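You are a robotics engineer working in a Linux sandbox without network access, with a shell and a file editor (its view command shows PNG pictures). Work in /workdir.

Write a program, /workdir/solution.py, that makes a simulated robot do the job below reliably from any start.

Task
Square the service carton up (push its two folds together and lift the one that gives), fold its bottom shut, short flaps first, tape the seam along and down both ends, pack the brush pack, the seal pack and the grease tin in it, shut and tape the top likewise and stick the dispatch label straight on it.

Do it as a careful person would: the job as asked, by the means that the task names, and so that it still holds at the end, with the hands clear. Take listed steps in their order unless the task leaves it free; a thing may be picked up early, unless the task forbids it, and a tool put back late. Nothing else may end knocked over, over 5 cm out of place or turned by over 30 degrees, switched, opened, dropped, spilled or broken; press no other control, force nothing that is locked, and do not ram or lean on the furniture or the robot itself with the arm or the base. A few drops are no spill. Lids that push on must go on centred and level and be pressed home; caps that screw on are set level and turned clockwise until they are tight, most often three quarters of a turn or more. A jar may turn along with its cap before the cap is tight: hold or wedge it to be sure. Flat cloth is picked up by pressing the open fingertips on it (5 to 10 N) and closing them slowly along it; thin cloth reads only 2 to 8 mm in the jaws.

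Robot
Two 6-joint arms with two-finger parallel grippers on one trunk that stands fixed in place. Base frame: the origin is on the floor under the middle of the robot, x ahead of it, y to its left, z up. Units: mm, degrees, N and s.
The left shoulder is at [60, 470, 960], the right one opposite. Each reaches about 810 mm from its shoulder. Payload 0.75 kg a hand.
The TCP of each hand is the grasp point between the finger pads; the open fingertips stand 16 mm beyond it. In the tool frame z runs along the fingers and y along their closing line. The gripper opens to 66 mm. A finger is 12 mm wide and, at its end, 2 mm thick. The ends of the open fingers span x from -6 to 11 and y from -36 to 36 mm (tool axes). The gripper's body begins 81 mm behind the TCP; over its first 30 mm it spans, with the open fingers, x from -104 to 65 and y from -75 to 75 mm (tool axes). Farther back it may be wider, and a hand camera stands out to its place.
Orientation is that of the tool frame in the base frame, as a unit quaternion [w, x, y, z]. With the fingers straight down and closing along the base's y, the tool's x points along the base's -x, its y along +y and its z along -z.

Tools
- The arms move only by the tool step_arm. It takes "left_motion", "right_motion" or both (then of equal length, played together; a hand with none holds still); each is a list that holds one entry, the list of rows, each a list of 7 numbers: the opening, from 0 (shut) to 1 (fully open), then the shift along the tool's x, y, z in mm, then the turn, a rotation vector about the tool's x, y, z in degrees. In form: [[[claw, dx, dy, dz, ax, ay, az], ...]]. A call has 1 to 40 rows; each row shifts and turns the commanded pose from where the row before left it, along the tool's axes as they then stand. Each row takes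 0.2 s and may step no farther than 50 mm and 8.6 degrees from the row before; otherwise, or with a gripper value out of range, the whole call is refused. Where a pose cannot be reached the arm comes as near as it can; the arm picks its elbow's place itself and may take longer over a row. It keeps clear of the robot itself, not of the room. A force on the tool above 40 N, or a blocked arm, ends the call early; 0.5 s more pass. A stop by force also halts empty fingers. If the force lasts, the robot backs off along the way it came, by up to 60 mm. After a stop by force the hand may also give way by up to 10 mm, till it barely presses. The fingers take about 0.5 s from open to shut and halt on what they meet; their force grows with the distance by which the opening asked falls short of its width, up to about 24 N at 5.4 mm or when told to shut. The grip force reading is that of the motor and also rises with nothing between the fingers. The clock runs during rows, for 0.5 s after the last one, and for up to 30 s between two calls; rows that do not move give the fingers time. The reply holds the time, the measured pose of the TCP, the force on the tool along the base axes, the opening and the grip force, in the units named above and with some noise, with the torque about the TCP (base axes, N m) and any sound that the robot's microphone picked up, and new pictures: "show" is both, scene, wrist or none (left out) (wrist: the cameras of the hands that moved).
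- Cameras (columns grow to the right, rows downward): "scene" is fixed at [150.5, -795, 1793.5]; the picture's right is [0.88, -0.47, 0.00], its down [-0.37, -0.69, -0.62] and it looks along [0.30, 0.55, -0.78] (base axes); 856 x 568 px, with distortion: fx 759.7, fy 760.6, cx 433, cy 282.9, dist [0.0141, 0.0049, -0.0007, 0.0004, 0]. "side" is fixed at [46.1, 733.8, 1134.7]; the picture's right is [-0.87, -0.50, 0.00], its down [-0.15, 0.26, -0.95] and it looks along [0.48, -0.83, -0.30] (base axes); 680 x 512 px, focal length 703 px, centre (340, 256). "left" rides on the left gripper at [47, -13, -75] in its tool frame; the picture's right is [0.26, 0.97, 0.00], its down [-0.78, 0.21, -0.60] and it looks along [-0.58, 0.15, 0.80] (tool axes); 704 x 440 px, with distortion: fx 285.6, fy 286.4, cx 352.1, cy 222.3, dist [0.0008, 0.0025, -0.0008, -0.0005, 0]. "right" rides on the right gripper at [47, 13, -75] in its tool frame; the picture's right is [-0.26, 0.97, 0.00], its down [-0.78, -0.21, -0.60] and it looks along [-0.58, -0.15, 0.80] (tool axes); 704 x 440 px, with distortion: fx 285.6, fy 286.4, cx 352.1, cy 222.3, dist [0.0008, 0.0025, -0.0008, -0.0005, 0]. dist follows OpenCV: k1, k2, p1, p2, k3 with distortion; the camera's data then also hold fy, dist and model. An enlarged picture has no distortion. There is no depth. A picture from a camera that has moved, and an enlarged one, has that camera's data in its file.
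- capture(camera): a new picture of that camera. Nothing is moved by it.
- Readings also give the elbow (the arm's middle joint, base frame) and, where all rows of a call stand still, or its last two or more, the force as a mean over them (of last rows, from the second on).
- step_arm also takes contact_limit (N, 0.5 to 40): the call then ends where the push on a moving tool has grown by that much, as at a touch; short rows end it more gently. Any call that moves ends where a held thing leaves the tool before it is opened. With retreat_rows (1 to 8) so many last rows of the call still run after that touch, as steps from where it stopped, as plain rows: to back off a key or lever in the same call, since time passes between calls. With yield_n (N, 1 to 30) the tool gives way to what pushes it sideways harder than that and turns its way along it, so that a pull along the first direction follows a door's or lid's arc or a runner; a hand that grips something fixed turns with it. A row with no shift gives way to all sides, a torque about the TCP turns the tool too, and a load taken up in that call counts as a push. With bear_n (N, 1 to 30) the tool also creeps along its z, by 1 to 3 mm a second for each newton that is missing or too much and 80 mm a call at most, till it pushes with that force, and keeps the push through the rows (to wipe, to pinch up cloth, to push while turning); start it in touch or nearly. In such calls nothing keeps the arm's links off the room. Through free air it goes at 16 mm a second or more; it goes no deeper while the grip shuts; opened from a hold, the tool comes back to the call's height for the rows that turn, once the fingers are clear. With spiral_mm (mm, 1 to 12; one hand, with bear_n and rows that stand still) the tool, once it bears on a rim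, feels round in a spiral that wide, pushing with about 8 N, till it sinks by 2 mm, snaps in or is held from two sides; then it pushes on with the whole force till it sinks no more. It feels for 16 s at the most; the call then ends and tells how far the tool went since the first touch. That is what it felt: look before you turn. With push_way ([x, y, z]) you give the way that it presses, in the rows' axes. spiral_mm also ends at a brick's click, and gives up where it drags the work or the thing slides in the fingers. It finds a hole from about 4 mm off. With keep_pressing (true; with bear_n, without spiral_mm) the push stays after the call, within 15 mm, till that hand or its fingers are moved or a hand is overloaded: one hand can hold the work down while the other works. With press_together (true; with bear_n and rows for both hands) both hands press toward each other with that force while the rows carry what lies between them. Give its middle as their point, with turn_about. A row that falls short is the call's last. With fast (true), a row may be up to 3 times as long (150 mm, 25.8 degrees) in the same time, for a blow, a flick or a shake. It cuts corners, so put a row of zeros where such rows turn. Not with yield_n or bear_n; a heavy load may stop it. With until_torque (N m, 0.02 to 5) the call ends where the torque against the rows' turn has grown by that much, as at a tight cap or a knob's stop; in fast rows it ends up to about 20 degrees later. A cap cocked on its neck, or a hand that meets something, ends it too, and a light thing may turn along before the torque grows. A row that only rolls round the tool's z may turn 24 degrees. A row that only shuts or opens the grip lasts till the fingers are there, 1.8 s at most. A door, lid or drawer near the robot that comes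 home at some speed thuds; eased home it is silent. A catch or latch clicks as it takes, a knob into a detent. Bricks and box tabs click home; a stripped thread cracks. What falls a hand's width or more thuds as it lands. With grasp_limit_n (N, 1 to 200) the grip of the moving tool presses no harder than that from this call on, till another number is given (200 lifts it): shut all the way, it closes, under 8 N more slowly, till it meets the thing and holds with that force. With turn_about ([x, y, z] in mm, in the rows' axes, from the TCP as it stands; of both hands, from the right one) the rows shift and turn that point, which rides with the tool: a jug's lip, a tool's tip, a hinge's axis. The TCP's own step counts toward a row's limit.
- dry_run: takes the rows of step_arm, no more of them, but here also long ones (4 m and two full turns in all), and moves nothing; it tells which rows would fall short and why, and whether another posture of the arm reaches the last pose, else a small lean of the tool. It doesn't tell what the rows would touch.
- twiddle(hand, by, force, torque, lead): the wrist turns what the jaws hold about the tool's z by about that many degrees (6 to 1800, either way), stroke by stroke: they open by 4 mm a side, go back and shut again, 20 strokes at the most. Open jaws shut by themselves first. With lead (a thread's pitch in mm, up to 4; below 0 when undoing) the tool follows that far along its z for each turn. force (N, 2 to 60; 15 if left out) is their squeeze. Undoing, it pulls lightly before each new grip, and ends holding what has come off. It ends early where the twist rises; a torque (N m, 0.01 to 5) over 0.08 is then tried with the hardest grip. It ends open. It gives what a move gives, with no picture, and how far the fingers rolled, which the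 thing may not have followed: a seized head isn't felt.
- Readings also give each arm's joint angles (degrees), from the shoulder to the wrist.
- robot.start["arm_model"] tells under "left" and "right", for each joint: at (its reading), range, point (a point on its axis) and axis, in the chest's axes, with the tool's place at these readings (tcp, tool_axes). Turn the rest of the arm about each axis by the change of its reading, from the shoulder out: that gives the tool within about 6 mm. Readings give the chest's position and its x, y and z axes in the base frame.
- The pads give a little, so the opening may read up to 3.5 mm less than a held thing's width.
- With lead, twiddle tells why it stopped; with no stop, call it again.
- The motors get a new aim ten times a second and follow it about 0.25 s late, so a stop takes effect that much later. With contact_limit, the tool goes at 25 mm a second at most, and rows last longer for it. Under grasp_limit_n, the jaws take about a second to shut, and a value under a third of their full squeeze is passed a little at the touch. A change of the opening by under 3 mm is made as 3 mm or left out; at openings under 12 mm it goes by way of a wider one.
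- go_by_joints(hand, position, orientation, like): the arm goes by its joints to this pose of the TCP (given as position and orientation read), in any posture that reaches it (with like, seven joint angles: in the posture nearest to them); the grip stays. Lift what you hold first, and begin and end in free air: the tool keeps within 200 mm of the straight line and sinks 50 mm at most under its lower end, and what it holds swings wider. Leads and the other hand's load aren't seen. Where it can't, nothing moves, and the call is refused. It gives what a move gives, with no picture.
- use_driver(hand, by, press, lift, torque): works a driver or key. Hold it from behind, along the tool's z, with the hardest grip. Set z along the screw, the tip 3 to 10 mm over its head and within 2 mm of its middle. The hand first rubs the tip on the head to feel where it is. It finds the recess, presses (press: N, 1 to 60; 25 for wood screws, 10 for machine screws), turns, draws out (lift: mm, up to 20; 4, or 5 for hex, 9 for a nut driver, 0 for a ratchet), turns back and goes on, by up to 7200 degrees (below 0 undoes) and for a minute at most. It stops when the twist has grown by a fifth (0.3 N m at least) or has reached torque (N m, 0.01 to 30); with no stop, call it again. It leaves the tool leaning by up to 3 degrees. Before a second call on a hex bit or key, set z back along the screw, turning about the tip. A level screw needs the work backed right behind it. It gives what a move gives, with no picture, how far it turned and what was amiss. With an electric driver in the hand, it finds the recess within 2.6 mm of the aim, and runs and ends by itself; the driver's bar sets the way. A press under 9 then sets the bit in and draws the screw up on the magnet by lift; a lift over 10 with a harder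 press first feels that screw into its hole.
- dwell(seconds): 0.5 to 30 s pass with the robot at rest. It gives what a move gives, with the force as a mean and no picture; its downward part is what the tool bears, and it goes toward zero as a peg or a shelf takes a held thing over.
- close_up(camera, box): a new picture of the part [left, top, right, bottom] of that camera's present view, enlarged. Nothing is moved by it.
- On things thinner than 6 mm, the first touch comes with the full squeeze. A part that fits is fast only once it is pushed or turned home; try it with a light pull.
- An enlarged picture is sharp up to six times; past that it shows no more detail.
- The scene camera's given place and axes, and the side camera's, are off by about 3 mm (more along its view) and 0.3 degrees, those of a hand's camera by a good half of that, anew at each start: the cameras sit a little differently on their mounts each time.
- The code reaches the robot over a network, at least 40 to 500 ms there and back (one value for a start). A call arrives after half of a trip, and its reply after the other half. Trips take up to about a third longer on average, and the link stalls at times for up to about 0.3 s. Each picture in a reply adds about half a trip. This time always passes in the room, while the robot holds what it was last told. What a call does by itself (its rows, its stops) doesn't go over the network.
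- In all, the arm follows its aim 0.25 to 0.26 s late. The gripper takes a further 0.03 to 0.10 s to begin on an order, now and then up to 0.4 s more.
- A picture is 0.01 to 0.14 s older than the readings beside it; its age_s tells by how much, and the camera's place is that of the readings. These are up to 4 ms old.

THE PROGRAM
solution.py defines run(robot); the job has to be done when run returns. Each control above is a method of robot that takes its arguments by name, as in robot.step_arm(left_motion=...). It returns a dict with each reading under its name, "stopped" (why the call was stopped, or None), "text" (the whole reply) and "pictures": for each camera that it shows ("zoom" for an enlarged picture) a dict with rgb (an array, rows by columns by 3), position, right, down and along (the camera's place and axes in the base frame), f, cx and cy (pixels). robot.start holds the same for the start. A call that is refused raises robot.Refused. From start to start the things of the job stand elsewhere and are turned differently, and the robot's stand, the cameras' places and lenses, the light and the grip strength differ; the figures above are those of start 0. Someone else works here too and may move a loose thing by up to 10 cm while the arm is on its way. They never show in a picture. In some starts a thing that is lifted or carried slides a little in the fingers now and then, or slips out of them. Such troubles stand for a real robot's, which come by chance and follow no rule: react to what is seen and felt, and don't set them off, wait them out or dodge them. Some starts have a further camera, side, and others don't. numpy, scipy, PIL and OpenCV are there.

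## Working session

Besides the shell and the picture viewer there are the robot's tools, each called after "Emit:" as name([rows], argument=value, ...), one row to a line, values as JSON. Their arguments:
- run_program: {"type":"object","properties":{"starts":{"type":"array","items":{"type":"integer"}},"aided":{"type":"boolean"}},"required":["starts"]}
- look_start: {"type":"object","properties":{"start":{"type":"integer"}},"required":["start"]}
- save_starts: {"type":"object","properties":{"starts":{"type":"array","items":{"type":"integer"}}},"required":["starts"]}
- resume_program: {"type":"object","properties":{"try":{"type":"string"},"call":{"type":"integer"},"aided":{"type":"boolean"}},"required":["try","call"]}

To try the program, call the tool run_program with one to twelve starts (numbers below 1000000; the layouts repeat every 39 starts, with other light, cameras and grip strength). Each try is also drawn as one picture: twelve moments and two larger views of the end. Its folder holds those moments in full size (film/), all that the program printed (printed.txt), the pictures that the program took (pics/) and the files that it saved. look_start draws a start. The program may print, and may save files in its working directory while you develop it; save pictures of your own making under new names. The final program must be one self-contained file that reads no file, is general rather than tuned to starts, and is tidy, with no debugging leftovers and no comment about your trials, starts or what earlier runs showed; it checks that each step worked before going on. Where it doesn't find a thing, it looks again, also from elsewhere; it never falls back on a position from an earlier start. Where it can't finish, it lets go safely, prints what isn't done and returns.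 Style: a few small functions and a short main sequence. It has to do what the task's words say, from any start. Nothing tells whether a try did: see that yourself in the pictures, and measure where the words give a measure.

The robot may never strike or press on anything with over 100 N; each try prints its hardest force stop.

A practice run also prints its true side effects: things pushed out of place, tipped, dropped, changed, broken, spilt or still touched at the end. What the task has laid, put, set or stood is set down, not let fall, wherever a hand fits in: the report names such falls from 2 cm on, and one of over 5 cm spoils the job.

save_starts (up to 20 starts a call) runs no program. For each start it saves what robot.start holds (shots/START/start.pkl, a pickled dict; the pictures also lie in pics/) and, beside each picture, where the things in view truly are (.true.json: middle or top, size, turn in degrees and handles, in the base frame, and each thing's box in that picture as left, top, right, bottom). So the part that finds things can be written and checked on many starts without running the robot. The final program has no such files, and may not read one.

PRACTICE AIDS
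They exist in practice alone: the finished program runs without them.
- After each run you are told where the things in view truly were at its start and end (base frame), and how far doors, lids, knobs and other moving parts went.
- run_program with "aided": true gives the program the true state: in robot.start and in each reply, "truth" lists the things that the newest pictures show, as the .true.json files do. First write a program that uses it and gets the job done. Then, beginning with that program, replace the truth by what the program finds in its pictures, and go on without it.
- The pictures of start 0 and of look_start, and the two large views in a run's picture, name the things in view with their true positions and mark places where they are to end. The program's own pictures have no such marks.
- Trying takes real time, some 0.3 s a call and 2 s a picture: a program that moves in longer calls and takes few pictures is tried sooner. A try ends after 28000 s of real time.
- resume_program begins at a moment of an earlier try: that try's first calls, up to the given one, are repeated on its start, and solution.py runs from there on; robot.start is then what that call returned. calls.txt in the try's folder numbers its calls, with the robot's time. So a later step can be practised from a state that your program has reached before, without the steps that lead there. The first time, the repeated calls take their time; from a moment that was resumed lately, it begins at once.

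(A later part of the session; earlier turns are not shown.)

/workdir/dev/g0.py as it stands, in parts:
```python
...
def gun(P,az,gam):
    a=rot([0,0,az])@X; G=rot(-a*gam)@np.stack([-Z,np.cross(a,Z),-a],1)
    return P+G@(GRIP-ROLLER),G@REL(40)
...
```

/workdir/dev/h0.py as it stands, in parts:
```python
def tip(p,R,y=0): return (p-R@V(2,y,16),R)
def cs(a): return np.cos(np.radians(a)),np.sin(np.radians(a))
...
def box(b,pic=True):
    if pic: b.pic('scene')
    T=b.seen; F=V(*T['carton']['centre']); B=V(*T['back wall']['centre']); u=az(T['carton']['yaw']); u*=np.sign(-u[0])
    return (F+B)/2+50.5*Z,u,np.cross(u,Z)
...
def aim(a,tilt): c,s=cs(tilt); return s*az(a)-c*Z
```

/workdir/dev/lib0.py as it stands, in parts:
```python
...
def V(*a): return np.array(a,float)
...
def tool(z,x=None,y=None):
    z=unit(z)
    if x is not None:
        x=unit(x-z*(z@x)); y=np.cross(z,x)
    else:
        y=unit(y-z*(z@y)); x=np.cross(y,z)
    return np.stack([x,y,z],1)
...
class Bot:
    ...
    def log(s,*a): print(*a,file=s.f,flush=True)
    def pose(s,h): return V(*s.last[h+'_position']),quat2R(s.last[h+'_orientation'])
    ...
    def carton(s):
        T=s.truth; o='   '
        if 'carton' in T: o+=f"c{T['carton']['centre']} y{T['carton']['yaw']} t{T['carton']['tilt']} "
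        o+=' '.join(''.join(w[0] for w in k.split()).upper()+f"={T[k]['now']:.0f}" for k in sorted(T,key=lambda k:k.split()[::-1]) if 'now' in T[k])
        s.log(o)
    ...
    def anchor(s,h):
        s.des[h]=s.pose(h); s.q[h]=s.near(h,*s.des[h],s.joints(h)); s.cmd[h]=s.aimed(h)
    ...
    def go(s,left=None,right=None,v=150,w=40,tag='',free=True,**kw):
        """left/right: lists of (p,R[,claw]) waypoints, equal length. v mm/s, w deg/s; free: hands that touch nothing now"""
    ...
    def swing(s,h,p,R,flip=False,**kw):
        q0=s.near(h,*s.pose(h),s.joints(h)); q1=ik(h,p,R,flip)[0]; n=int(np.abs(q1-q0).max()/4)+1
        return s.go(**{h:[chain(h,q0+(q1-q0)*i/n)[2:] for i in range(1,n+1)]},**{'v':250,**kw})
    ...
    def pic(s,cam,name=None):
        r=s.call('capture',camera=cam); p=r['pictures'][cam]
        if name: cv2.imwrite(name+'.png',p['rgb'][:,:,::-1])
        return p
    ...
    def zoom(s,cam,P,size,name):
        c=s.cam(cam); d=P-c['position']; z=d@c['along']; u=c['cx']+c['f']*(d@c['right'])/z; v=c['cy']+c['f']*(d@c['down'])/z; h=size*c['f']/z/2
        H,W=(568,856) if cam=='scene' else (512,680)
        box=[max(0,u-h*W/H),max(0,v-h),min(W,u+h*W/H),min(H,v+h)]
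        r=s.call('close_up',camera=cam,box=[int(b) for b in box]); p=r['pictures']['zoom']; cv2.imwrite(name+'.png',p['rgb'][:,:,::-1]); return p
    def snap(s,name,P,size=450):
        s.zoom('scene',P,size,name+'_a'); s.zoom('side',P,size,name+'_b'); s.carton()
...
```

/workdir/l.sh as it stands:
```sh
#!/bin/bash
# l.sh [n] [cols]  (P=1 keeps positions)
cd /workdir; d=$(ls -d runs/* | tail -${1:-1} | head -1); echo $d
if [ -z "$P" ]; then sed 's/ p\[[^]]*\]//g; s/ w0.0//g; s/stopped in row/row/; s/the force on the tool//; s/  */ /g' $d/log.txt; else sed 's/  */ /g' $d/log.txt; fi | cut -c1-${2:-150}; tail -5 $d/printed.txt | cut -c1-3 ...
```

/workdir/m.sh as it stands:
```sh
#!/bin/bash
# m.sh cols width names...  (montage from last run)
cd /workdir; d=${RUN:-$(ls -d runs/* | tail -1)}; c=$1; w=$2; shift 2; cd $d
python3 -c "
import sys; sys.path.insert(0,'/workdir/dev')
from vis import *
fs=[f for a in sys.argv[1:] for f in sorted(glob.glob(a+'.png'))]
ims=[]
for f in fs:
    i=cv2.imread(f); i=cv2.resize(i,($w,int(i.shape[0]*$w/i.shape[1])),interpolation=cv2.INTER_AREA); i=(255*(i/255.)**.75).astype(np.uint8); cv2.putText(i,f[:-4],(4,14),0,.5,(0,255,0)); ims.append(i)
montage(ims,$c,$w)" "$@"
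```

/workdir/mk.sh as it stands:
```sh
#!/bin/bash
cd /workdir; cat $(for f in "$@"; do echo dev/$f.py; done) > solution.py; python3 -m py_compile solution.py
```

Emit:
resume_program(try="043_start1", call=191, aided=true)

```text
start 1: the program ran to its end; ended at 759 s after 18 calls; force stops 0; side effects: sk carton back bottom is still touched; sk carton front bottom is still touched; sk gun is still touched; picture: runs/044_start1/film.png
truly, at the start (base frame, mm): service carton middle [435.0, -66.0, 742.0], turned -100.0 degrees; brush pack middle [335.0, 120.0, 755.0], turned 16.0 degrees; service carton inside top [391.0, -59.0, 818.0], turned -100.0 degrees; seal pack middle [433.0, 399.0, 753.0], turned -142.0 degrees; grease tin middle [553.0, 334.0, 757.0], turned 23.0 degrees; dispatch label middle [525.0, 218.0, 815.0], turned -91.0 degrees; label feeder middle [551.0, 217.0, 777.0], turned -91.0 degrees; service carton front bottom flap middle [348.0, -51.0, 742.0], turned to 0.0 degrees (shut 90.0, open 0.0); service carton back bottom flap middle [322.0, -199.0, 751.0], turned to 0.0 degrees (shut 90.0, open 0.0); service carton left bottom flap middle [358.0, -17.0, 748.0], turned to 0.0 degrees (shut 90.0, open 0.0); service carton back wall middle [410.0, -214.0, 751.0], turned to 178.0 degrees (shut 90.0, open 0.0); service carton left wall middle [441.0, -32.0, 748.0], turned to 2.0 degrees (shut 90.0, open 0.0); service carton right bottom flap middle [320.0, -234.0, 744.0], turned to -0.0 degrees (shut 90.0, open 0.0); service carton right wall middle [404.0, -249.0, 744.0], turned to 2.0 degrees (shut 90.0, open 0.0); service carton front top flap middle [523.0, -81.0, 742.0], turned to 0.0 degrees (shut 90.0,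 open 0.0); service carton left top flap middle [525.0, -46.0, 748.0], turned to 0.0 degrees (shut 90.0, open 0.0)
truly, at the end (base frame, mm): service carton middle [416.0, -95.0, 866.0], turned 165.0 degrees; brush pack middle [335.0, 120.0, 755.0], turned 16.0 degrees; service carton inside top [396.0, -169.0, 911.0], turned 165.0 degrees; seal pack middle [433.0, 399.0, 753.0], turned -142.0 degrees; grease tin middle [553.0, 334.0, 757.0], turned 23.0 degrees; dispatch label middle [525.0, 218.0, 815.0], turned -91.0 degrees; service carton right bottom flap middle [322.0, -150.0, 913.0], turned to 90.0 degrees (shut 90.0, open 0.0); red tape gun middle [489.0, -200.0, 1076.0], turned -93.0 degrees; service carton back bottom flap middle [381.0, -205.0, 917.0], turned to 90.3 degrees (shut 90.0, open 0.0); service carton right wall middle [285.0, -139.0, 866.0], turned to 87.9 degrees (shut 90.0, open 0.0); service carton front bottom flap middle [406.0, -132.0, 917.0], turned to 90.3 degrees (shut 90.0, open 0.0); service carton back wall middle [371.0, -242.0, 866.0], turned to 92.1 degrees (shut 90.0, open 0.0); service carton left bottom flap middle [465.0, -186.0, 913.0], turned to 90.0 degrees (shut 90.0, open 0.0); service carton right top flap middle [286.0, -139.0, 781.0], turned to 0.0 degrees (shut 90.0, open 0.0); service carton back top flap middle [371.0, -239.0, 778.0], turned to 3.4 degrees (shut 90.0, open 0.0); service carton front top flap middle [416.0, -94.0, 778.0], turned to -0.3 degrees (shut 90.0, open 0.0)
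truly, parts that move: service carton front bottom flap turns from 90 (shut) to 0 (open) degrees: 0 at the start, 0 to 90.3 on the way, 90.3 at the end; service carton back bottom flap turns from 90 (shut) to 0 (open) degrees: 0 at the start, -0.5 to 90.3 on the way, 90.3 at the end; service carton left bottom flap turns from 90 (shut) to 0 (open) degrees: 0 at the start, 0 to 90 on the way, 90 at the end; service carton back wall turns from 90 (shut) to 0 (open) degrees: 178 at the start, 91.7 to 178 on the way, 92.1 at the end; service carton left wall turns from 90 (shut) to 0 (open) degrees: 2 at the start, 2 to 88.3 on the way, 87.9 at the end; service carton right bottom flap turns from 90 (shut) to 0 (open) degrees: -0 at the start, -0 to 90.7 on the way, 90 at the end; service carton right wall turns from 90 (shut) to 0 (open) degrees: 2 at the start, 2 to 88.3 on the way, 87.9 at the end; service carton front top flap turns from 90 (shut) to 0 (open) degrees: 0 at the start, -0.6 to 1 on the way, -0.3 at the end
```

```bash
cd /workdir; ./l.sh 1 200; ./m.sh 3 480 'a_*' r0 'b_*' r1 'c_*' r2
```

```text
runs/044_start1
#2 t745 R e[-0.7 -3.8 10.8] r0.8 F[-10. 2.2 -10.4] w22.0
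#3 t747 R e[ 0.3 4.6 -0.6] r0.5 F[-12.5 -3. -10.7] w22.0
#4 t750 R e[ 2.2 -0.6 -8.8] r0.9 F[12.4 2.6 -1.9] w22.0
 red tape gun ([586.0, -223.0, 1023.0], -151.0, 89, [867.0, 1178.0], [[572.0, -218.0, 1116.0]])
 c[416.0, -95.0, 866.0] y165.0 t90 BBF=90 FBF=90 LBF=90 RBF=90 BTF=4 FTF=-1 RTF=0 BW=92 RW=88
#10 t752 R e[-2.3 1.7 0.8] r1.8 F[14.6 2.4 -3.1] w22.0
#11 t753 R e[-3.4 2.4 2.1] r2.5 F[15.5 1.1 -2. ] w22.1
 c[416.0, -95.0, 866.0] y165.0 t90 BBF=90 FBF=90 LBF=90 RBF=90 BTF=3 FTF=-0 RTF=0 BW=92 RW=88
#15 t759 R e[ -2.4 -2. -12.2] r1.6 F[11.4 2.6 -0.9] w22.1
 c[416.0, -95.0, 866.0] y165.0 t90 BBF=90 FBF=90 LBF=90 RBF=90 BTF=3 FTF=-0 RTF=0 BW=92 RW=88
```

View /tmp/m.png

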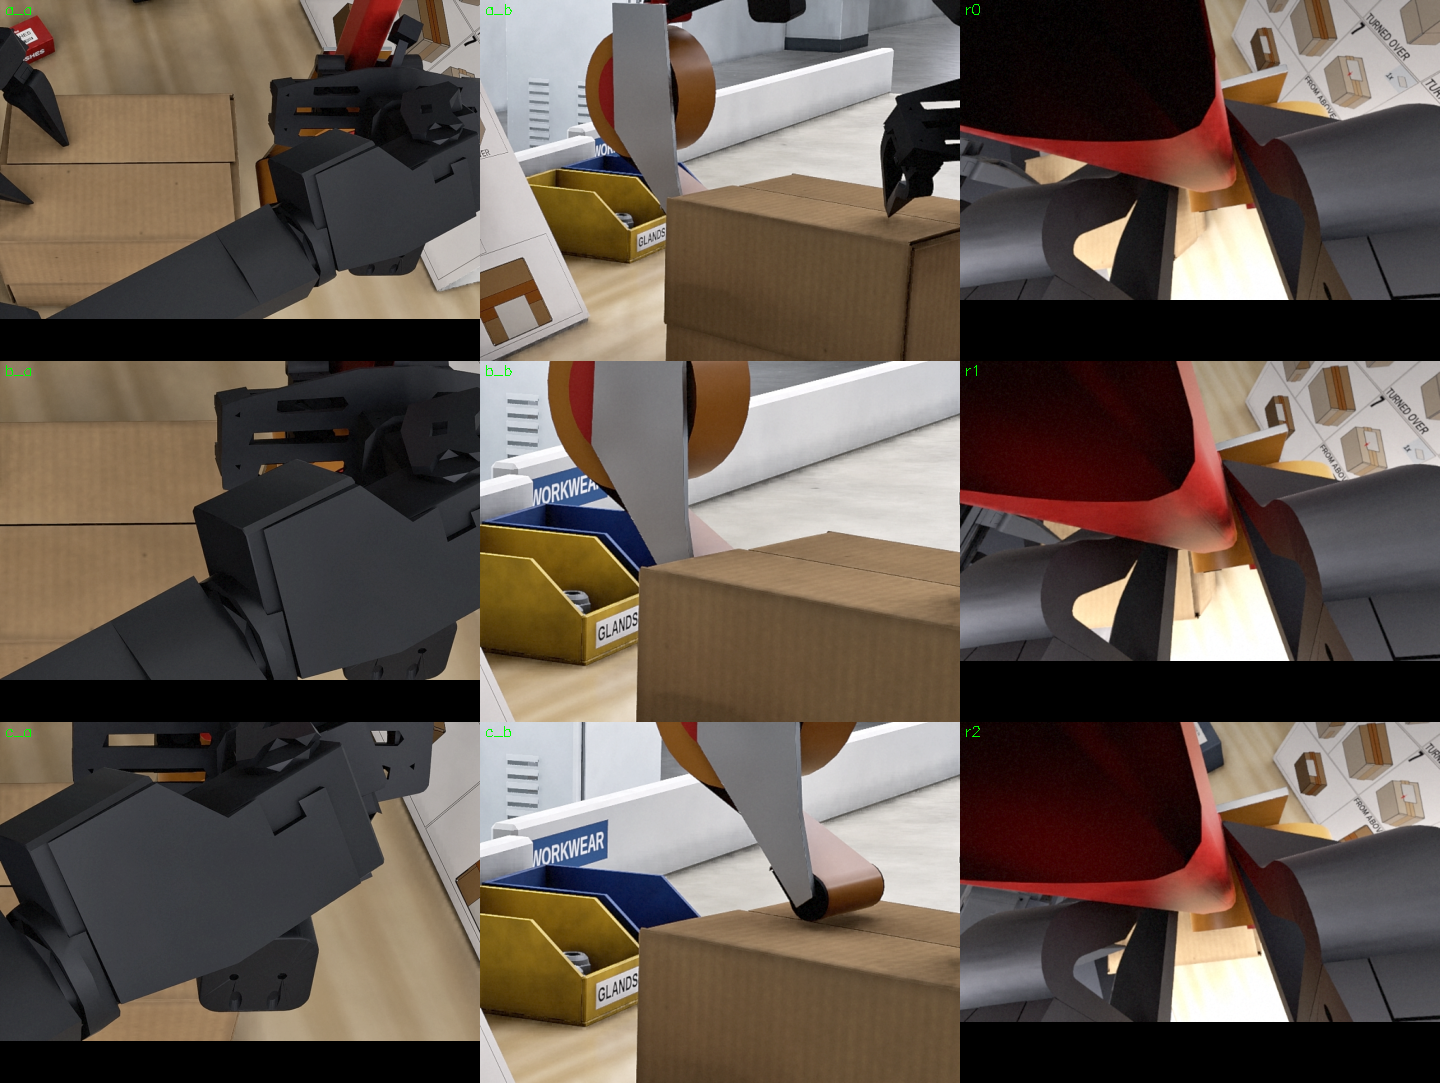

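```bash
cd /workdir; tail -1 runs/044*/calls.txt; cat > dev/t2.py <<'E'
def run(robot):
    b=Bot(robot); b.claw['right']=0; C,u,l=box(b); A=np.degrees(np.arctan2(u[1],u[0]))-90
    G=lambda s,z,g=0,F=0*Z:(*gun(C+s*u+z*Z,A,g),0,F)
    b.go(right=G(-100,30),v=60); b.go(right=G(-100,-10),v=25,contact_limit=6); z=b.pose('right')[0][2]-G(0,0)[0][2]; b.log(z)
    b.go(right=G(-100,z,0,-12*Z),v=25,free=False);  b.zoom('side',C-80*u,120,'a')
    b.go(right=G(-60,z,0,-12*Z),v=25,free=False);  b.zoom('side',C-80*u,120,'b')
    b.go(right=G(-60,z,0,-22*Z),v=25,free=False); b.go(right=G(-25,z,0,-22*Z),v=25,free=False);  b.zoom('side',C-60*u,120,'c')
    b.go(right=G(-25,z+30),v=25,free=False);  b.zoom('side',C-60*u,160,'d')
E
./mk.sh lib0 h0 g0 t2
```

```text
209 759.3 s close_up
```

Emit:
resume_program(try="044_start1", call=209, aided=true)

```text
start 1: the program ran to its end; ended at 773 s after 13 calls; force stops 0; side effects: sk carton back bottom is still touched; sk gun is still touched; picture: runs/045_start1/film.png
truly, at the start (base frame, mm): service carton middle [435.0, -66.0, 742.0], turned -100.0 degrees; brush pack middle [335.0, 120.0, 755.0], turned 16.0 degrees; service carton inside top [391.0, -59.0, 818.0], turned -100.0 degrees; seal pack middle [433.0, 399.0, 753.0], turned -142.0 degrees; grease tin middle [553.0, 334.0, 757.0], turned 23.0 degrees; dispatch label middle [525.0, 218.0, 815.0], turned -91.0 degrees; label feeder middle [551.0, 217.0, 777.0], turned -91.0 degrees; service carton front bottom flap middle [348.0, -51.0, 742.0], turned to 0.0 degrees (shut 90.0, open 0.0); service carton back bottom flap middle [322.0, -199.0, 751.0], turned to 0.0 degrees (shut 90.0, open 0.0); service carton left bottom flap middle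 [358.0, -17.0, 748.0], turned to 0.0 degrees (shut 90.0, open 0.0); service carton back wall middle [410.0, -214.0, 751.0], turned to 178.0 degrees (shut 90.0, open 0.0); service carton left wall middle [441.0, -32.0, 748.0], turned to 2.0 degrees (shut 90.0, open 0.0); service carton right bottom flap middle [320.0, -234.0, 744.0], turned to -0.0 degrees (shut 90.0, open 0.0); service carton right wall middle [404.0, -249.0, 744.0], turned to 2.0 degrees (shut 90.0, open 0.0); service carton front top flap middle [523.0, -81.0, 742.0], turned to 0.0 degrees (shut 90.0, open 0.0); service carton left top flap middle [525.0, -46.0, 748.0], turned to 0.0 degrees (shut 90.0, open 0.0)
truly, at the end (base frame, mm): service carton middle [416.0, -93.0, 866.0], turned 165.0 degrees; brush pack middle [335.0, 120.0, 755.0], turned 16.0 degrees; service carton inside top [396.0, -168.0, 911.0], turned 165.0 degrees; seal pack middle [433.0, 399.0, 753.0], turned -142.0 degrees; grease tin middle [553.0, 334.0, 757.0], turned 23.0 degrees; dispatch label middle [525.0, 218.0, 815.0], turned -91.0 degrees; service carton right bottom flap middle [322.0, -149.0, 913.0], turned to 90.0 degrees (shut 90.0, open 0.0); red tape gun middle [466.0, -191.0, 1097.0], turned -140.0 degrees; service carton back bottom flap middle [381.0, -203.0, 917.0], turned to 90.2 degrees (shut 90.0, open 0.0); service carton right wall middle [286.0, -138.0, 866.0], turned to 87.9 degrees (shut 90.0, open 0.0); service carton front bottom flap middle [406.0, -130.0, 917.0], turned to 90.3 degrees (shut 90.0, open 0.0); service carton back wall middle [371.0, -240.0, 866.0], turned to 92.1 degrees (shut 90.0, open 0.0); service carton right top flap middle [286.0, -137.0, 782.0], turned to 0.0 degrees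 (shut 90.0, open 0.0); service carton back top flap middle [371.0, -239.0, 778.0], turned to 2.3 degrees (shut 90.0, open 0.0); service carton front top flap middle [416.0, -93.0, 778.0], turned to 0.0 degrees (shut 90.0, open 0.0); service carton left wall middle [502.0, -196.0, 866.0], turned to 87.9 degrees (shut 90.0, open 0.0)
truly, parts that move: service carton front bottom flap turns from 90 (shut) to 0 (open) degrees: 0 at the start, 0 to 90.4 on the way, 90.3 at the end; service carton back bottom flap turns from 90 (shut) to 0 (open) degrees: 0 at the start, 0 to 90.3 on the way, 90.2 at the end; service carton left bottom flap turns from 90 (shut) to 0 (open) degrees: 0 at the start, 0 to 90 on the way, 90 at the end; service carton back wall turns from 90 (shut) to 0 (open) degrees: 178 at the start, 92.1 to 178 on the way, 92.1 at the end; service carton left wall turns from 90 (shut) to 0 (open) degrees: 2 at the start, 2 to 87.9 on the way, 87.9 at the end; service carton right bottom flap turns from 90 (shut) to 0 (open) degrees: -0 at the start, -0 to 90.2 on the way, 90 at the end; service carton right wall turns from 90 (shut) to 0 (open) degrees: 2 at the start, 2 to 87.9 on the way, 87.9 at the end; service carton front top flap turns from 90 (shut) to 0 (open) degrees: 0 at the start, -0.6 to 0 on the way, 0 at the end
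```

```bash
cd /workdir; ./l.sh 1 200; ./m.sh 2 560 a b c d
```

```text
runs/045_start1
#2 t761 R e[-5.1 -1.2 9.3] r0.4 F[-10.3 -2.2 -9.3] w22.1
#3 t764 R e[ 1.1 0.1 16.9] r1.2 F[-2.9 -0.3 -2.2] w22.1 STOP row 9 (right hand): changed by as much as was asked; the commanded pose now l
6.900000000000091
#4 t765 R e[ 0.4 -0. -2.4] r2.0 F[-3.4 -2.4 9.2] w22.0
#7 t768 R e[-1.2 -1.4 -1.9] r2.0 F[ 8.5 0.1 13.8] w22.0
 >> heard: rip, rip
#9 t769 R e[-2.8 -1.5 -2. ] r2.2 F[ 7.9 0.3 21.3] w22.0
#10 t771 R e[-2.7 -1.9 -2.5] r2.6 F[ 8.1 -0.1 20.6] w22.0
 >> heard: rip
#12 t773 R e[-1.3 0.7 -5.1] r1.5 F[-3. -1.1 -8.2] w22.0
```

View /tmp/m.png

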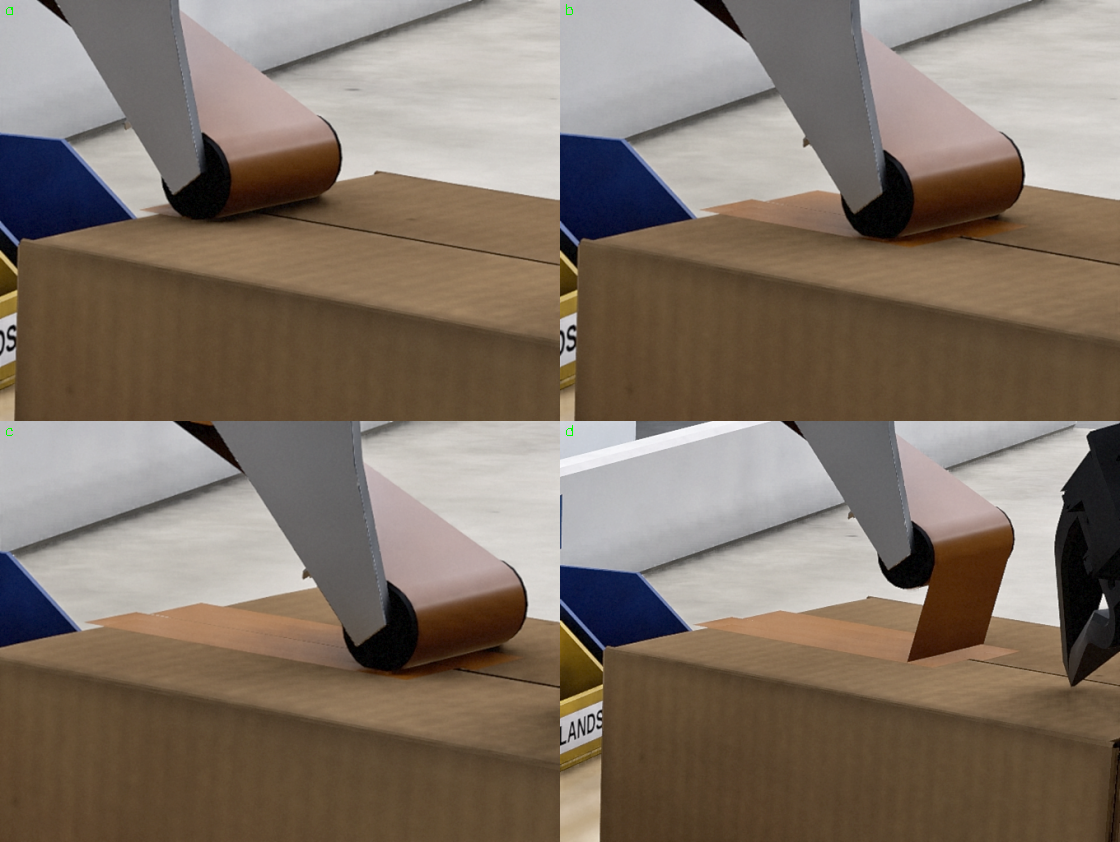

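```bash
cd /workdir
cat > dev/t3.py <<'E'
def run(robot):
    b=Bot(robot); b.claw['right']=0; C,u,l=box(b); A=np.degrees(np.arctan2(u[1],u[0]))-90
    G=lambda s,z,g=0,F=0*Z:(*gun(C+s*u+(z-6)*Z,A,g),0,F)
    def st():
        b.pic('side'); t=b.truth.get('red tape gun'); p,R=b.pose('right')
        if t: c=V(*t['centre']); h=V(*t['handles'][0]); b.log('     gun twist',np.degrees(np.arctan2((h-c)@u,(h-c)[2]))-11.2,'s',(c-C)@u,'l',(c-C)@l,'M',b.last['right_moment'])
    b.swing('right',*gun(V(500,-380,980),A,0),v=120); b.go(right=G(-145,40),v=100); b.go(right=G(-140,-45),v=60); b.go(right=G(-130,-45),v=30); st()
    for s in(-115,-105,-95,-85):
        b.go(right=G(s,-45),v=25,free=False,tag=str(s)); st(); b.go(right=[G(s,-25)],v=25,free=False);  b.go(right=[G(s,-45)],v=25,free=False); b.carton()
    b.go(right=[G(-120,-45),G(-125,40)],v=40,free=False); st(); b.snap('c',C-120*u,200)
E
./mk.sh lib0 h0 g0 t3
```

```text
(no output)
```

Emit:
resume_program(try="043_start1", call=191, aided=true)

```text
start 1: the program ran to its end; ended at 772 s after 28 calls; force stops 0; side effects: sk carton back bottom is still touched; sk carton front bottom is still touched; sk gun is still touched; picture: runs/046_start1/film.png
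truly, at the start (base frame, mm): service carton middle [435.0, -66.0, 742.0], turned -100.0 degrees; brush pack middle [335.0, 120.0, 755.0], turned 16.0 degrees; service carton inside top [391.0, -59.0, 818.0], turned -100.0 degrees; seal pack middle [433.0, 399.0, 753.0], turned -142.0 degrees; grease tin middle [553.0, 334.0, 757.0], turned 23.0 degrees; dispatch label middle [525.0, 218.0, 815.0], turned -91.0 degrees; label feeder middle [551.0, 217.0, 777.0], turned -91.0 degrees; service carton front bottom flap middle [348.0, -51.0, 742.0], turned to 0.0 degrees (shut 90.0, open 0.0); service carton back bottom flap middle [322.0, -199.0, 751.0], turned to 0.0 degrees (shut 90.0, open 0.0); service carton left bottom flap middle [358.0, -17.0, 748.0], turned to 0.0 degrees (shut 90.0, open 0.0); service carton back wall middle [410.0, -214.0, 751.0], turned to 178.0 degrees (shut 90.0, open 0.0); service carton left wall middle [441.0, -32.0, 748.0], turned to 2.0 degrees (shut 90.0, open 0.0); service carton right bottom flap middle [320.0, -234.0, 744.0], turned to -0.0 degrees (shut 90.0, open 0.0); service carton right wall middle [404.0, -249.0, 744.0], turned to 2.0 degrees (shut 90.0, open 0.0); service carton front top flap middle [523.0, -81.0, 742.0], turned to 0.0 degrees (shut 90.0, open 0.0); service carton left top flap middle [525.0, -46.0, 748.0], turned to 0.0 degrees (shut 90.0, open 0.0)
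truly, at the end (base frame, mm): service carton middle [416.0, -94.0, 866.0], turned 165.0 degrees; brush pack middle [335.0, 120.0, 755.0], turned 16.0 degrees; service carton inside top [396.0, -168.0, 911.0], turned 165.0 degrees; seal pack middle [433.0, 399.0, 753.0], turned -142.0 degrees; grease tin middle [553.0, 334.0, 757.0], turned 23.0 degrees; dispatch label middle [525.0, 218.0, 815.0], turned -91.0 degrees; service carton right bottom flap middle [322.0, -149.0, 913.0], turned to 90.0 degrees (shut 90.0, open 0.0); red tape gun middle [564.0, -218.0, 1106.0], turned 31.0 degrees; service carton back bottom flap middle [381.0, -204.0, 917.0], turned to 90.3 degrees (shut 90.0, open 0.0); service carton right wall middle [286.0, -138.0, 866.0], turned to 87.9 degrees (shut 90.0, open 0.0); service carton front bottom flap middle [406.0, -131.0, 917.0], turned to 90.3 degrees (shut 90.0, open 0.0); service carton back wall middle [371.0, -241.0, 866.0], turned to 92.1 degrees (shut 90.0, open 0.0); service carton left bottom flap middle [465.0, -186.0, 913.0], turned to 90.0 degrees (shut 90.0, open 0.0); service carton right top flap middle [286.0, -138.0, 781.0], turned to 0.0 degrees (shut 90.0, open 0.0); service carton back top flap middle [371.0, -239.0, 778.0], turned to 2.9 degrees (shut 90.0, open 0.0); service carton front top flap middle [416.0, -94.0, 778.0], turned to 0.1 degrees (shut 90.0, open 0.0)
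truly, parts that move: service carton front bottom flap turns from 90 (shut) to 0 (open) degrees: 0 at the start, 0 to 90.3 on the way, 90.3 at the end; service carton back bottom flap turns from 90 (shut) to 0 (open) degrees: 0 at the start, 0 to 90.3 on the way, 90.3 at the end; service carton left bottom flap turns from 90 (shut) to 0 (open) degrees: 0 at the start, 0 to 90 on the way, 90 at the end; service carton back wall turns from 90 (shut) to 0 (open) degrees: 178 at the start, 92.1 to 178 on the way, 92.1 at the end; service carton left wall turns from 90 (shut) to 0 (open) degrees: 2 at the start, 2 to 87.9 on the way, 87.9 at the end; service carton right bottom flap turns from 90 (shut) to 0 (open) degrees: -0 at the start, -0 to 90 on the way, 90 at the end; service carton right wall turns from 90 (shut) to 0 (open) degrees: 2 at the start, 2 to 87.9 on the way, 87.9 at the end; service carton front top flap turns from 90 (shut) to 0 (open) degrees: 0 at the start, -0.6 to 0.1 on the way, 0.1 at the end
```

```bash
cd /workdir; ./l.sh 1 110; ./m.sh 2 480 'c_*'
```

```text
runs/046_start1
#2 t745 R e[-0.5 -3.5 10.8] r1.0 F[-10.8 2.4 -10.5] w22.0
#3 t747 R e[ 0.1 4.8 -1. ] r0.6 F[-13. -2.7 -9.4] w22.0
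#4 t750 R e[ 1.2 -0.6 -8.5] r1.1 F[11.1 3. -2.3] w22.0
#5 t751 R e[-0. 2.1 1.1] r0.1 F[12.6 2.1 -2.6] w22.0
 gun twist -1.0970707934166288 s -183.0386320274928 l -1.1658411144248515 M [0.06, 0.16, 0.16]
#7 -115 t752 R e[ 2.7 -2.6 2.2] r1.4 F[14.2 1.1 -3.1] w22.0
 gun twist 0.1917144646671165 s -172.67226698341557 l -4.978776436841645 M [-0.07, -0.32, 0.09]
#9 t754 R e[ 1.9 -2.2 0.5] r1.7 F[ 2.9 -1. -8.8] w22.0
#10 t755 R e[ 0.9 -1.8 5.3] r2.0 F[ 6.2 -0.9 -1. ] w22.0
 c[416.0, -95.0, 866.0] y165.0 t90 BBF=90 FBF=90 LBF=90 RBF=90 BTF=4 FTF=-0 RTF=0 BW=92 RW=88
#11 -105 t756 R e[ 3.4 -3.7 2.1] r2.4 F[14.6 1.1 -2.6] w22.3
 gun twist 3.437215464656809 s -165.6519671542896 l -5.824583926270223 M [-0.26, -0.38, 0.14]
#13 t758 R e[ 2.7 -3.3 1.6] r1.9 F[ 4.2 -1.1 -10. ] w22.5
#14 t759 R e[ 2. -3. 6.2] r2.2 F[ 5.5 -0.6 0.1] w22.5
 c[416.0, -94.0, 866.0] y165.0 t90 BBF=90 FBF=90 LBF=90 RBF=90 BTF=3 RTF=0 BW=92 LW=88 RW=88
#15 -95 t760 R e[ 3.6 -4.6 1.4] r2.3 F[14.5 2.4 -2.4] w23.2
 gun twist 6.394711768324317 s -157.40692245377198 l -5.963284634512259 M [-0.26, -0.47, 0.13]
#17 t762 R e[ 2.7 -3.9 1.8] r2.3 F[ 4.8 -1.2 -9.2] w23.2
#18 t763 R e[ 1.3 -3.3 8.7] r2.5 F[ 3.7 -0.9 -1.1] w23.2
 c[416.0, -94.0, 866.0] y165.0 t90 BBF=90 FBF=90 LBF=90 RBF=90 BTF=3 FTF=-0 RTF=0 BW=92 RW=88
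#19 -85 t764 R e[ 4.6 -5.7 3.6] r2.5 F[15. 1.2 -2.3] w24.1
 >> heard: rip
 gun twist 8.98624055251495 s -150.12780357954347 l -5.843166297651769 M [-0.21, -0.62, 0.09]
#21 t766 R e[ 3.6 -4.4 1.6] r2.8 F[ 4.4 -1.2 -9.6] w24.1
 >> heard: rip
#22 t767 R e[ 2.8 -4. 8.5] r3.0 F[ 5.6 -1.2 0.1] w24.1
 c[416.0, -94.0, 866.0] y165.0 t90 BBF=90 FBF=90 LBF=90 RBF=90 BTF=3 RTF=0 BW=92 LW=88 RW=88
#23 t771 R e[-2.4 -1.7 7.9] r1.0 F[-12.2 -3.4 -9.3] w22.1
 >> heard: rip
 gun twist 1.9737501129712953 s -177.50189611486093 l -3.684681211329046 M [0.16, -0.03, -0.09]
 c[416.0, -94.0, 866.0] y165.0 t90 BBF=90 FBF=90 LBF=90 RBF=90 BTF=3 FTF=0 RTF=0 BW=92 RW=88
```

View /tmp/m.png

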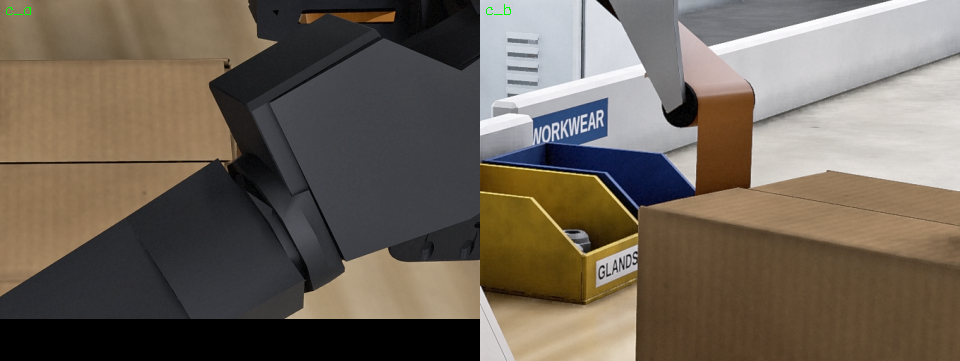

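```bash
cd /workdir
cat > dev/t4.py <<'E'
def run(robot):
    b=Bot(robot); b.claw['right']=0; C,u,l=box(b); A=np.degrees(np.arctan2(u[1],u[0]))-90
    G=lambda s,z,g=0,F=0*Z:(*gun(C+s*u+(z-6)*Z,A,g),0,F)
    b.go(right=G(-50,35),v=40); b.zoom('side',C-80*u,160,'a')
    b.go(right=G(-50,13,0,-12*Z),v=25); b.zoom('side',C-80*u,160,'b')
    b.go(right=G(-20,13,0,-12*Z),v=25,free=False); b.zoom('side',C-80*u,160,'c')
    p,R=b.pose('left'); RL=tool(aim(-70,55),x=-Z); L=lambda z,F=0:(*tip(C+57*l+10*u+z*Z,RL),0,-F*Z)
    b.go(left=[(p+45*Z,R),(p+45*Z+70*l,R,0),L(30)],v=80); b.carton(); b.go(left=[L(3),L(3,18)],v=40); b.carton()
    b.go(right=G(105,13,0,-12*Z),v=40,free=False); b.snap('d',C+80*u,220)
    b.go(right=[G(125,13,0,-3*Z),G(160,10)],v=40,free=False); b.snap('e',C+110*u,220)
    for k,(s,z) in enumerate([(160,-20),(155,-40),(150,-55)]):
        b.go(right=G(s,z),v=25,free=False,tag=f'{s},{z}'); b.zoom('side',C+120*u-20*Z,160,f'f{k}')
E
./mk.sh lib0 h0 g0 t4
```

```text
(no output)
```

Emit:
resume_program(try="046_start1", call=219, aided=true)

```text
start 1: the program ran to its end; ended at 796 s after 23 calls; force stops 0; side effects: sk carton front bottom is still touched; sk gun is still touched; picture: runs/047_start1/film.png
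truly, at the start (base frame, mm): service carton middle [435.0, -66.0, 742.0], turned -100.0 degrees; brush pack middle [335.0, 120.0, 755.0], turned 16.0 degrees; service carton inside top [391.0, -59.0, 818.0], turned -100.0 degrees; seal pack middle [433.0, 399.0, 753.0], turned -142.0 degrees; grease tin middle [553.0, 334.0, 757.0], turned 23.0 degrees; dispatch label middle [525.0, 218.0, 815.0], turned -91.0 degrees; label feeder middle [551.0, 217.0, 777.0], turned -91.0 degrees; service carton front bottom flap middle [348.0, -51.0, 742.0], turned to 0.0 degrees (shut 90.0, open 0.0); service carton back bottom flap middle [322.0, -199.0, 751.0], turned to 0.0 degrees (shut 90.0, open 0.0); service carton left bottom flap middle [358.0, -17.0, 748.0], turned to 0.0 degrees (shut 90.0, open 0.0); service carton back wall middle [410.0, -214.0, 751.0], turned to 178.0 degrees (shut 90.0, open 0.0); service carton left wall middle [441.0, -32.0, 748.0], turned to 2.0 degrees (shut 90.0, open 0.0); service carton right bottom flap middle [320.0, -234.0, 744.0], turned to -0.0 degrees (shut 90.0, open 0.0); service carton right wall middle [404.0, -249.0, 744.0], turned to 2.0 degrees (shut 90.0, open 0.0); service carton front top flap middle [523.0, -81.0, 742.0], turned to 0.0 degrees (shut 90.0, open 0.0); service carton left top flap middle [525.0, -46.0, 748.0], turned to 0.0 degrees (shut 90.0, open 0.0)
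truly, at the end (base frame, mm): service carton middle [449.0, -64.0, 866.0], turned 152.0 degrees; brush pack middle [335.0, 120.0, 755.0], turned 16.0 degrees; service carton inside top [413.0, -132.0, 911.0], turned 152.0 degrees; seal pack middle [433.0, 399.0, 753.0], turned -142.0 degrees; grease tin middle [553.0, 334.0, 757.0], turned 23.0 degrees; dispatch label middle [525.0, 218.0, 815.0], turned -91.0 degrees; service carton front bottom flap middle [431.0, -98.0, 917.0], turned to 90.4 degrees (shut 90.0, open 0.0); service carton right bottom flap middle [345.0, -97.0, 913.0], turned to 90.7 degrees (shut 90.0, open 0.0); red tape gun middle [290.0, -140.0, 1020.0], turned -167.0 degrees; service carton back bottom flap middle [390.0, -163.0, 917.0], turned to 90.3 degrees (shut 90.0, open 0.0); service carton right wall middle [312.0, -78.0, 866.0], turned to 87.9 degrees (shut 90.0, open 0.0); service carton left bottom flap middle [476.0, -164.0, 913.0], turned to 90.3 degrees (shut 90.0, open 0.0); service carton back wall middle [372.0, -197.0, 866.0], turned to 92.1 degrees (shut 90.0, open 0.0); service carton left wall middle [509.0, -184.0, 866.0], turned to 87.9 degrees (shut 90.0, open 0.0); service carton front top flap middle [448.0, -67.0, 778.0], turned to 4.0 degrees (shut 90.0, open 0.0); service carton right top flap middle [312.0, -78.0, 781.0], turned to 0.0 degrees (shut 90.0, open 0.0)
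truly, parts that move: service carton front bottom flap turns from 90 (shut) to 0 (open) degrees: 0 at the start, 0 to 90.4 on the way, 90.4 at the end; service carton back bottom flap turns from 90 (shut) to 0 (open) degrees: 0 at the start, 0 to 90.3 on the way, 90.3 at the end; service carton left bottom flap turns from 90 (shut) to 0 (open) degrees: 0 at the start, 0 to 90.3 on the way, 90.3 at the end; service carton back wall turns from 90 (shut) to 0 (open) degrees: 178 at the start, 92.1 to 178 on the way, 92.1 at the end; service carton left wall turns from 90 (shut) to 0 (open) degrees: 2 at the start, 2 to 87.9 on the way, 87.9 at the end; service carton right bottom flap turns from 90 (shut) to 0 (open) degrees: -0 at the start, -0 to 90.7 on the way, 90.7 at the end; service carton right wall turns from 90 (shut) to 0 (open) degrees: 2 at the start, 2 to 87.9 on the way, 87.9 at the end; service carton front top flap turns from 90 (shut) to 0 (open) degrees: 0 at the start, -0.6 to 4.4 on the way, 4 at the end
```

```bash
cd /workdir; ./l.sh 1 110; ./m.sh 3 440 a b c d_b 'e_*' 'f?'
```

```text
runs/047_start1
#2 t775 R e[ 3.9 0.1 -9.4] r1.3 F[10.8 3.3 -1. ] w22.1
#5 t776 R e[-3.7 1.1 1.9] r0.5 F[8. 3.1 9.2] w22.1
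 >> heard: snap, rip
#7 t778 R e[-2.6 -1.1 1.1] r0.5 F[7.9 1.5 8.1] w22.0
 >> heard: rip
#9 t782 L e[ 0.3 5.1 -26.2] r3.0 F[-4.9 6.5 13.9]
 c[449.0, -64.0, 866.0] y152.0 t90 BBF=90 FBF=90 LBF=90 RBF=90 FTF=4 RTF=0 BW=92 LW=88 RW=88
#10 t784 L e[-0.5 0.2 1.3] r0.7 F[ 5.1 -7.3 34.5]
 c[449.0, -64.0, 866.0] y152.0 t90 BBF=90 FBF=90 LBF=90 RBF=90 FTF=4 RTF=0 BW=92 LW=88 RW=88
#11 t788 R e[-4.3 -1.1 2.3] r0.3 F[7.1 2. 8.7] w22.0
 >> heard: snap
 c[449.0, -64.0, 866.0] y152.0 t90 BBF=90 FBF=90 LBF=90 RBF=91 FTF=4 RTF=0 BW=92 LW=88 RW=88
#15 t790 R e[-2.7 1.9 1.6] r1.3 F[ 6.4 5.9 -0.4] w22.0
 c[449.0, -64.0, 866.0] y152.0 t90 BBF=90 FBF=90 LBF=90 RBF=91 FTF=4 RTF=0 BW=92 LW=88 RW=88
#18 160,-20 t792 R e[-4.8 2.8 2.2] r1.3 F[1.2 0.7 0. ] w22.0
#20 155,-40 t794 R e[-3.8 4.2 9.4] r1.6 F[-2.6 2.4 6.6] w22.0
#22 150,-55 t796 R e[-4.6 6.2 19. ] r3.1 F[-2.8 2.3 12.4] w23.2
```

View /tmp/m.png

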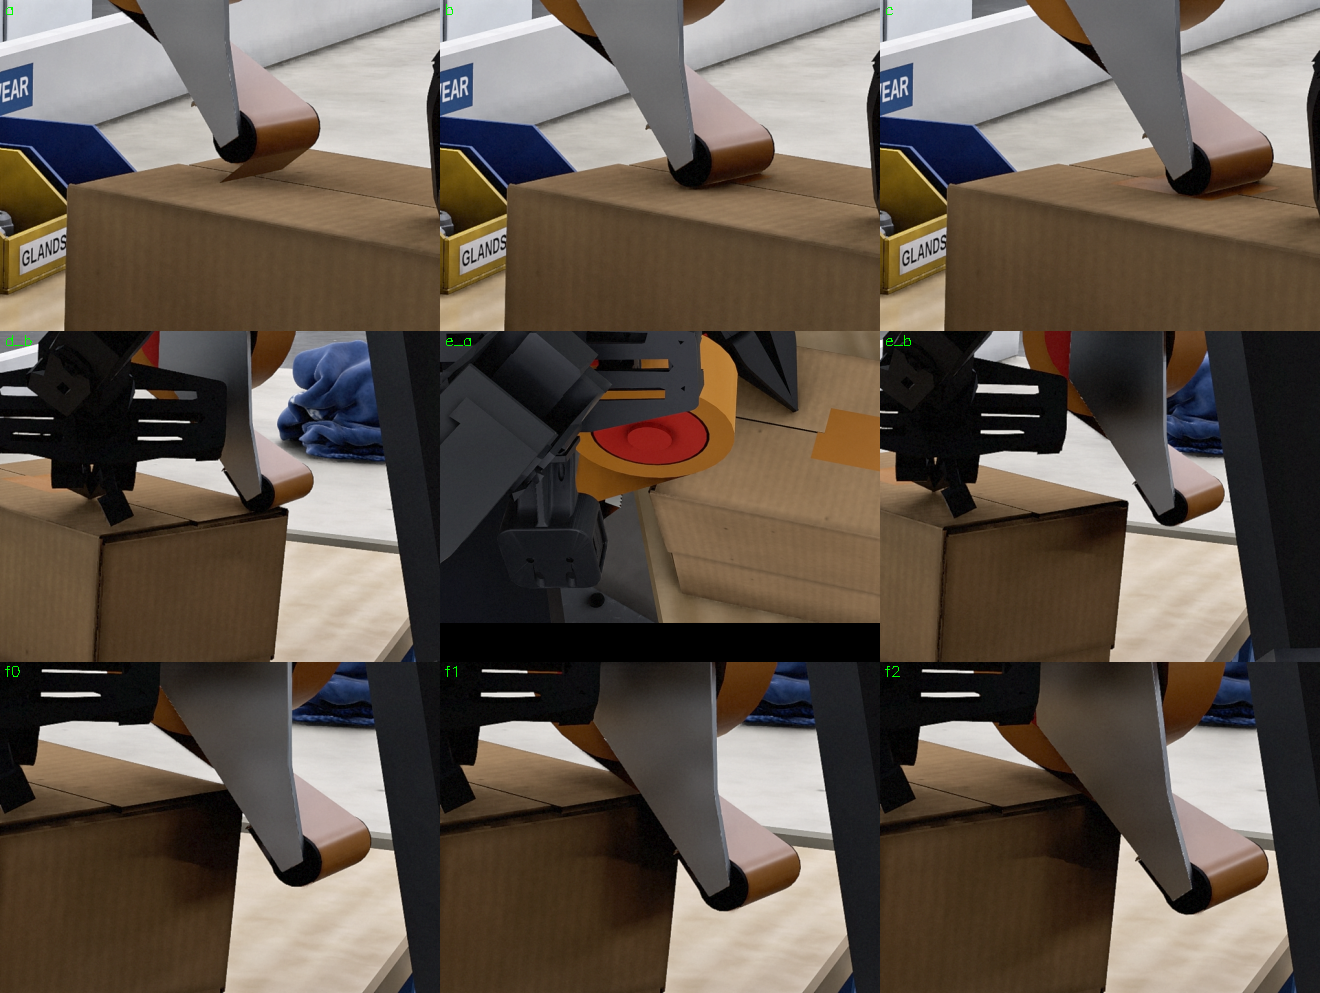

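```bash
cd /workdir
cat > dev/t5.py <<'E'
def run(robot):
    b=Bot(robot); b.claw['right']=0; b.push['left']=-18*Z; b.anchor('left'); C,u,l=box(b); A=np.degrees(np.arctan2(u[1],u[0]))-90
    G=lambda s,z,g=0,F=0*Z:(*gun(C+s*u+(z-6)*Z,A,g),0,F)
    def st():
        b.pic('side'); t=b.truth.get('red tape gun'); p,R=b.pose('right')
        if t:
            c=V(*t['centre']); h=V(*t['handles'][0]); g=np.degrees(np.arctan2((h-c)@u,(h-c)[2]))-11.2; c_,s_=cs(g)
            b.log('     gun gam',round(g),'roller',V((c-C)@u-141.5*s_+50.5*c_,(c-C)@l,(c-C)[2]-141.5*c_-50.5*s_),'M',b.last['right_moment'])
    b.swing('right',*gun(V(500,-380,980),A,0),v=120); b.go(right=G(-145,40),v=100); b.go(right=G(-140,-40),v=60); b.go(right=G(-130,-40),v=30); st()
    b.go(right=G(-78,-40),v=25,free=False); st()
    b.go(right=[G(-78,10),G(-78,15,0,-6*Z),G(-70,14,0,-9*Z)],v=25,free=False); st(); b.zoom('side',C-80*u,160,'a')
    b.go(right=G(-25,14,0,-10*Z),v=30,free=False); b.zoom('side',C-80*u,160,'b')
    p,R=b.pose('left'); RL=tool(aim(-70,42),x=-Z); L=lambda z,F=0:(*tip(C+62*l+10*u+z*Z,RL),0,-F*Z)
    b.go(left=[(p,R),(p+45*Z,R),(p+45*Z+70*l,R,0),L(30)],v=80,free=False); b.carton(); b.go(left=[L(3),L(3,18)],v=40); b.carton()
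    b.go(right=[G(-25+125*k,14-12*k,55*k,-(10-6*k)*Z) for k in np.linspace(0,1,8)],v=40,w=20,free=False); st(); b.snap('d',C+80*u,260)
    b.go(right=[G(112,-2,62),G(112,-10,68),G(100,-22,72),G(92,-30,72)],v=25,w=15,free=False); st(); b.snap('e',C+110*u,260)
    b.go(right=G(92,-65,72),v=25,free=False); st(); b.snap('f',C+110*u,260)
E
./mk.sh lib0 h0 g0 t5
```

```text
(no output)
```

Emit:
resume_program(try="043_start1", call=191, aided=true)

```text
start 1: the program ran to its end; ended at 776 s after 29 calls; force stops 0; side effects: sk carton front bottom is still touched; sk gun is still touched; picture: runs/048_start1/film.png
truly, at the start (base frame, mm): service carton middle [435.0, -66.0, 742.0], turned -100.0 degrees; brush pack middle [335.0, 120.0, 755.0], turned 16.0 degrees; service carton inside top [391.0, -59.0, 818.0], turned -100.0 degrees; seal pack middle [433.0, 399.0, 753.0], turned -142.0 degrees; grease tin middle [553.0, 334.0, 757.0], turned 23.0 degrees; dispatch label middle [525.0, 218.0, 815.0], turned -91.0 degrees; label feeder middle [551.0, 217.0, 777.0], turned -91.0 degrees; service carton front bottom flap middle [348.0, -51.0, 742.0], turned to 0.0 degrees (shut 90.0, open 0.0); service carton back bottom flap middle [322.0, -199.0, 751.0], turned to 0.0 degrees (shut 90.0, open 0.0); service carton left bottom flap middle [358.0, -17.0, 748.0], turned to 0.0 degrees (shut 90.0, open 0.0); service carton back wall middle [410.0, -214.0, 751.0], turned to 178.0 degrees (shut 90.0, open 0.0); service carton left wall middle [441.0, -32.0, 748.0], turned to 2.0 degrees (shut 90.0, open 0.0); service carton right bottom flap middle [320.0, -234.0, 744.0], turned to -0.0 degrees (shut 90.0, open 0.0); service carton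 right wall middle [404.0, -249.0, 744.0], turned to 2.0 degrees (shut 90.0, open 0.0); service carton front top flap middle [523.0, -81.0, 742.0], turned to 0.0 degrees (shut 90.0, open 0.0); service carton left top flap middle [525.0, -46.0, 748.0], turned to 0.0 degrees (shut 90.0, open 0.0)
truly, at the end (base frame, mm): service carton middle [416.0, -93.0, 866.0], turned 165.0 degrees; brush pack middle [335.0, 120.0, 755.0], turned 16.0 degrees; service carton inside top [396.0, -167.0, 911.0], turned 165.0 degrees; seal pack middle [433.0, 399.0, 753.0], turned -142.0 degrees; grease tin middle [553.0, 334.0, 757.0], turned 23.0 degrees; dispatch label middle [525.0, 218.0, 815.0], turned -91.0 degrees; service carton front bottom flap middle [406.0, -130.0, 917.0], turned to 90.3 degrees (shut 90.0, open 0.0); red tape gun middle [308.0, -156.0, 1069.0], turned -16.0 degrees; service carton right bottom flap middle [322.0, -148.0, 913.0], turned to 90.0 degrees (shut 90.0, open 0.0); service carton back bottom flap middle [381.0, -203.0, 917.0], turned to 90.3 degrees (shut 90.0, open 0.0); service carton left bottom flap middle [465.0, -185.0, 913.0], turned to 90.0 degrees (shut 90.0, open 0.0); service carton right wall middle [286.0, -137.0, 866.0], turned to 87.9 degrees (shut 90.0, open 0.0); service carton back wall middle [371.0, -240.0, 866.0], turned to 92.1 degrees (shut 90.0, open 0.0); service carton front top flap middle [416.0, -94.0, 778.0], turned to 0.8 degrees (shut 90.0, open 0.0); service carton left wall middle [502.0, -196.0, 866.0], turned to 87.9 degrees (shut 90.0, open 0.0); service carton right top flap middle [286.0, -137.0, 781.0], turned to 0.0 degrees (shut 90.0, open 0.0)
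truly, parts that move: service carton front bottom flap turns from 90 (shut) to 0 (open) degrees: 0 at the start, 0 to 90.3 on the way, 90.3 at the end; service carton back bottom flap turns from 90 (shut) to 0 (open) degrees: 0 at the start, 0 to 90.3 on the way, 90.3 at the end; service carton left bottom flap turns from 90 (shut) to 0 (open) degrees: 0 at the start, 0 to 90 on the way, 90 at the end; service carton back wall turns from 90 (shut) to 0 (open) degrees: 178 at the start, 92.1 to 178 on the way, 92.1 at the end; service carton left wall turns from 90 (shut) to 0 (open) degrees: 2 at the start, 2 to 87.9 on the way, 87.9 at the end; service carton right bottom flap turns from 90 (shut) to 0 (open) degrees: -0 at the start, -0 to 90.1 on the way, 90 at the end; service carton right wall turns from 90 (shut) to 0 (open) degrees: 2 at the start, 2 to 87.9 on the way, 87.9 at the end; service carton front top flap turns from 90 (shut) to 0 (open) degrees: 0 at the start, -0.6 to 0.8 on the way, 0.8 at the end
```

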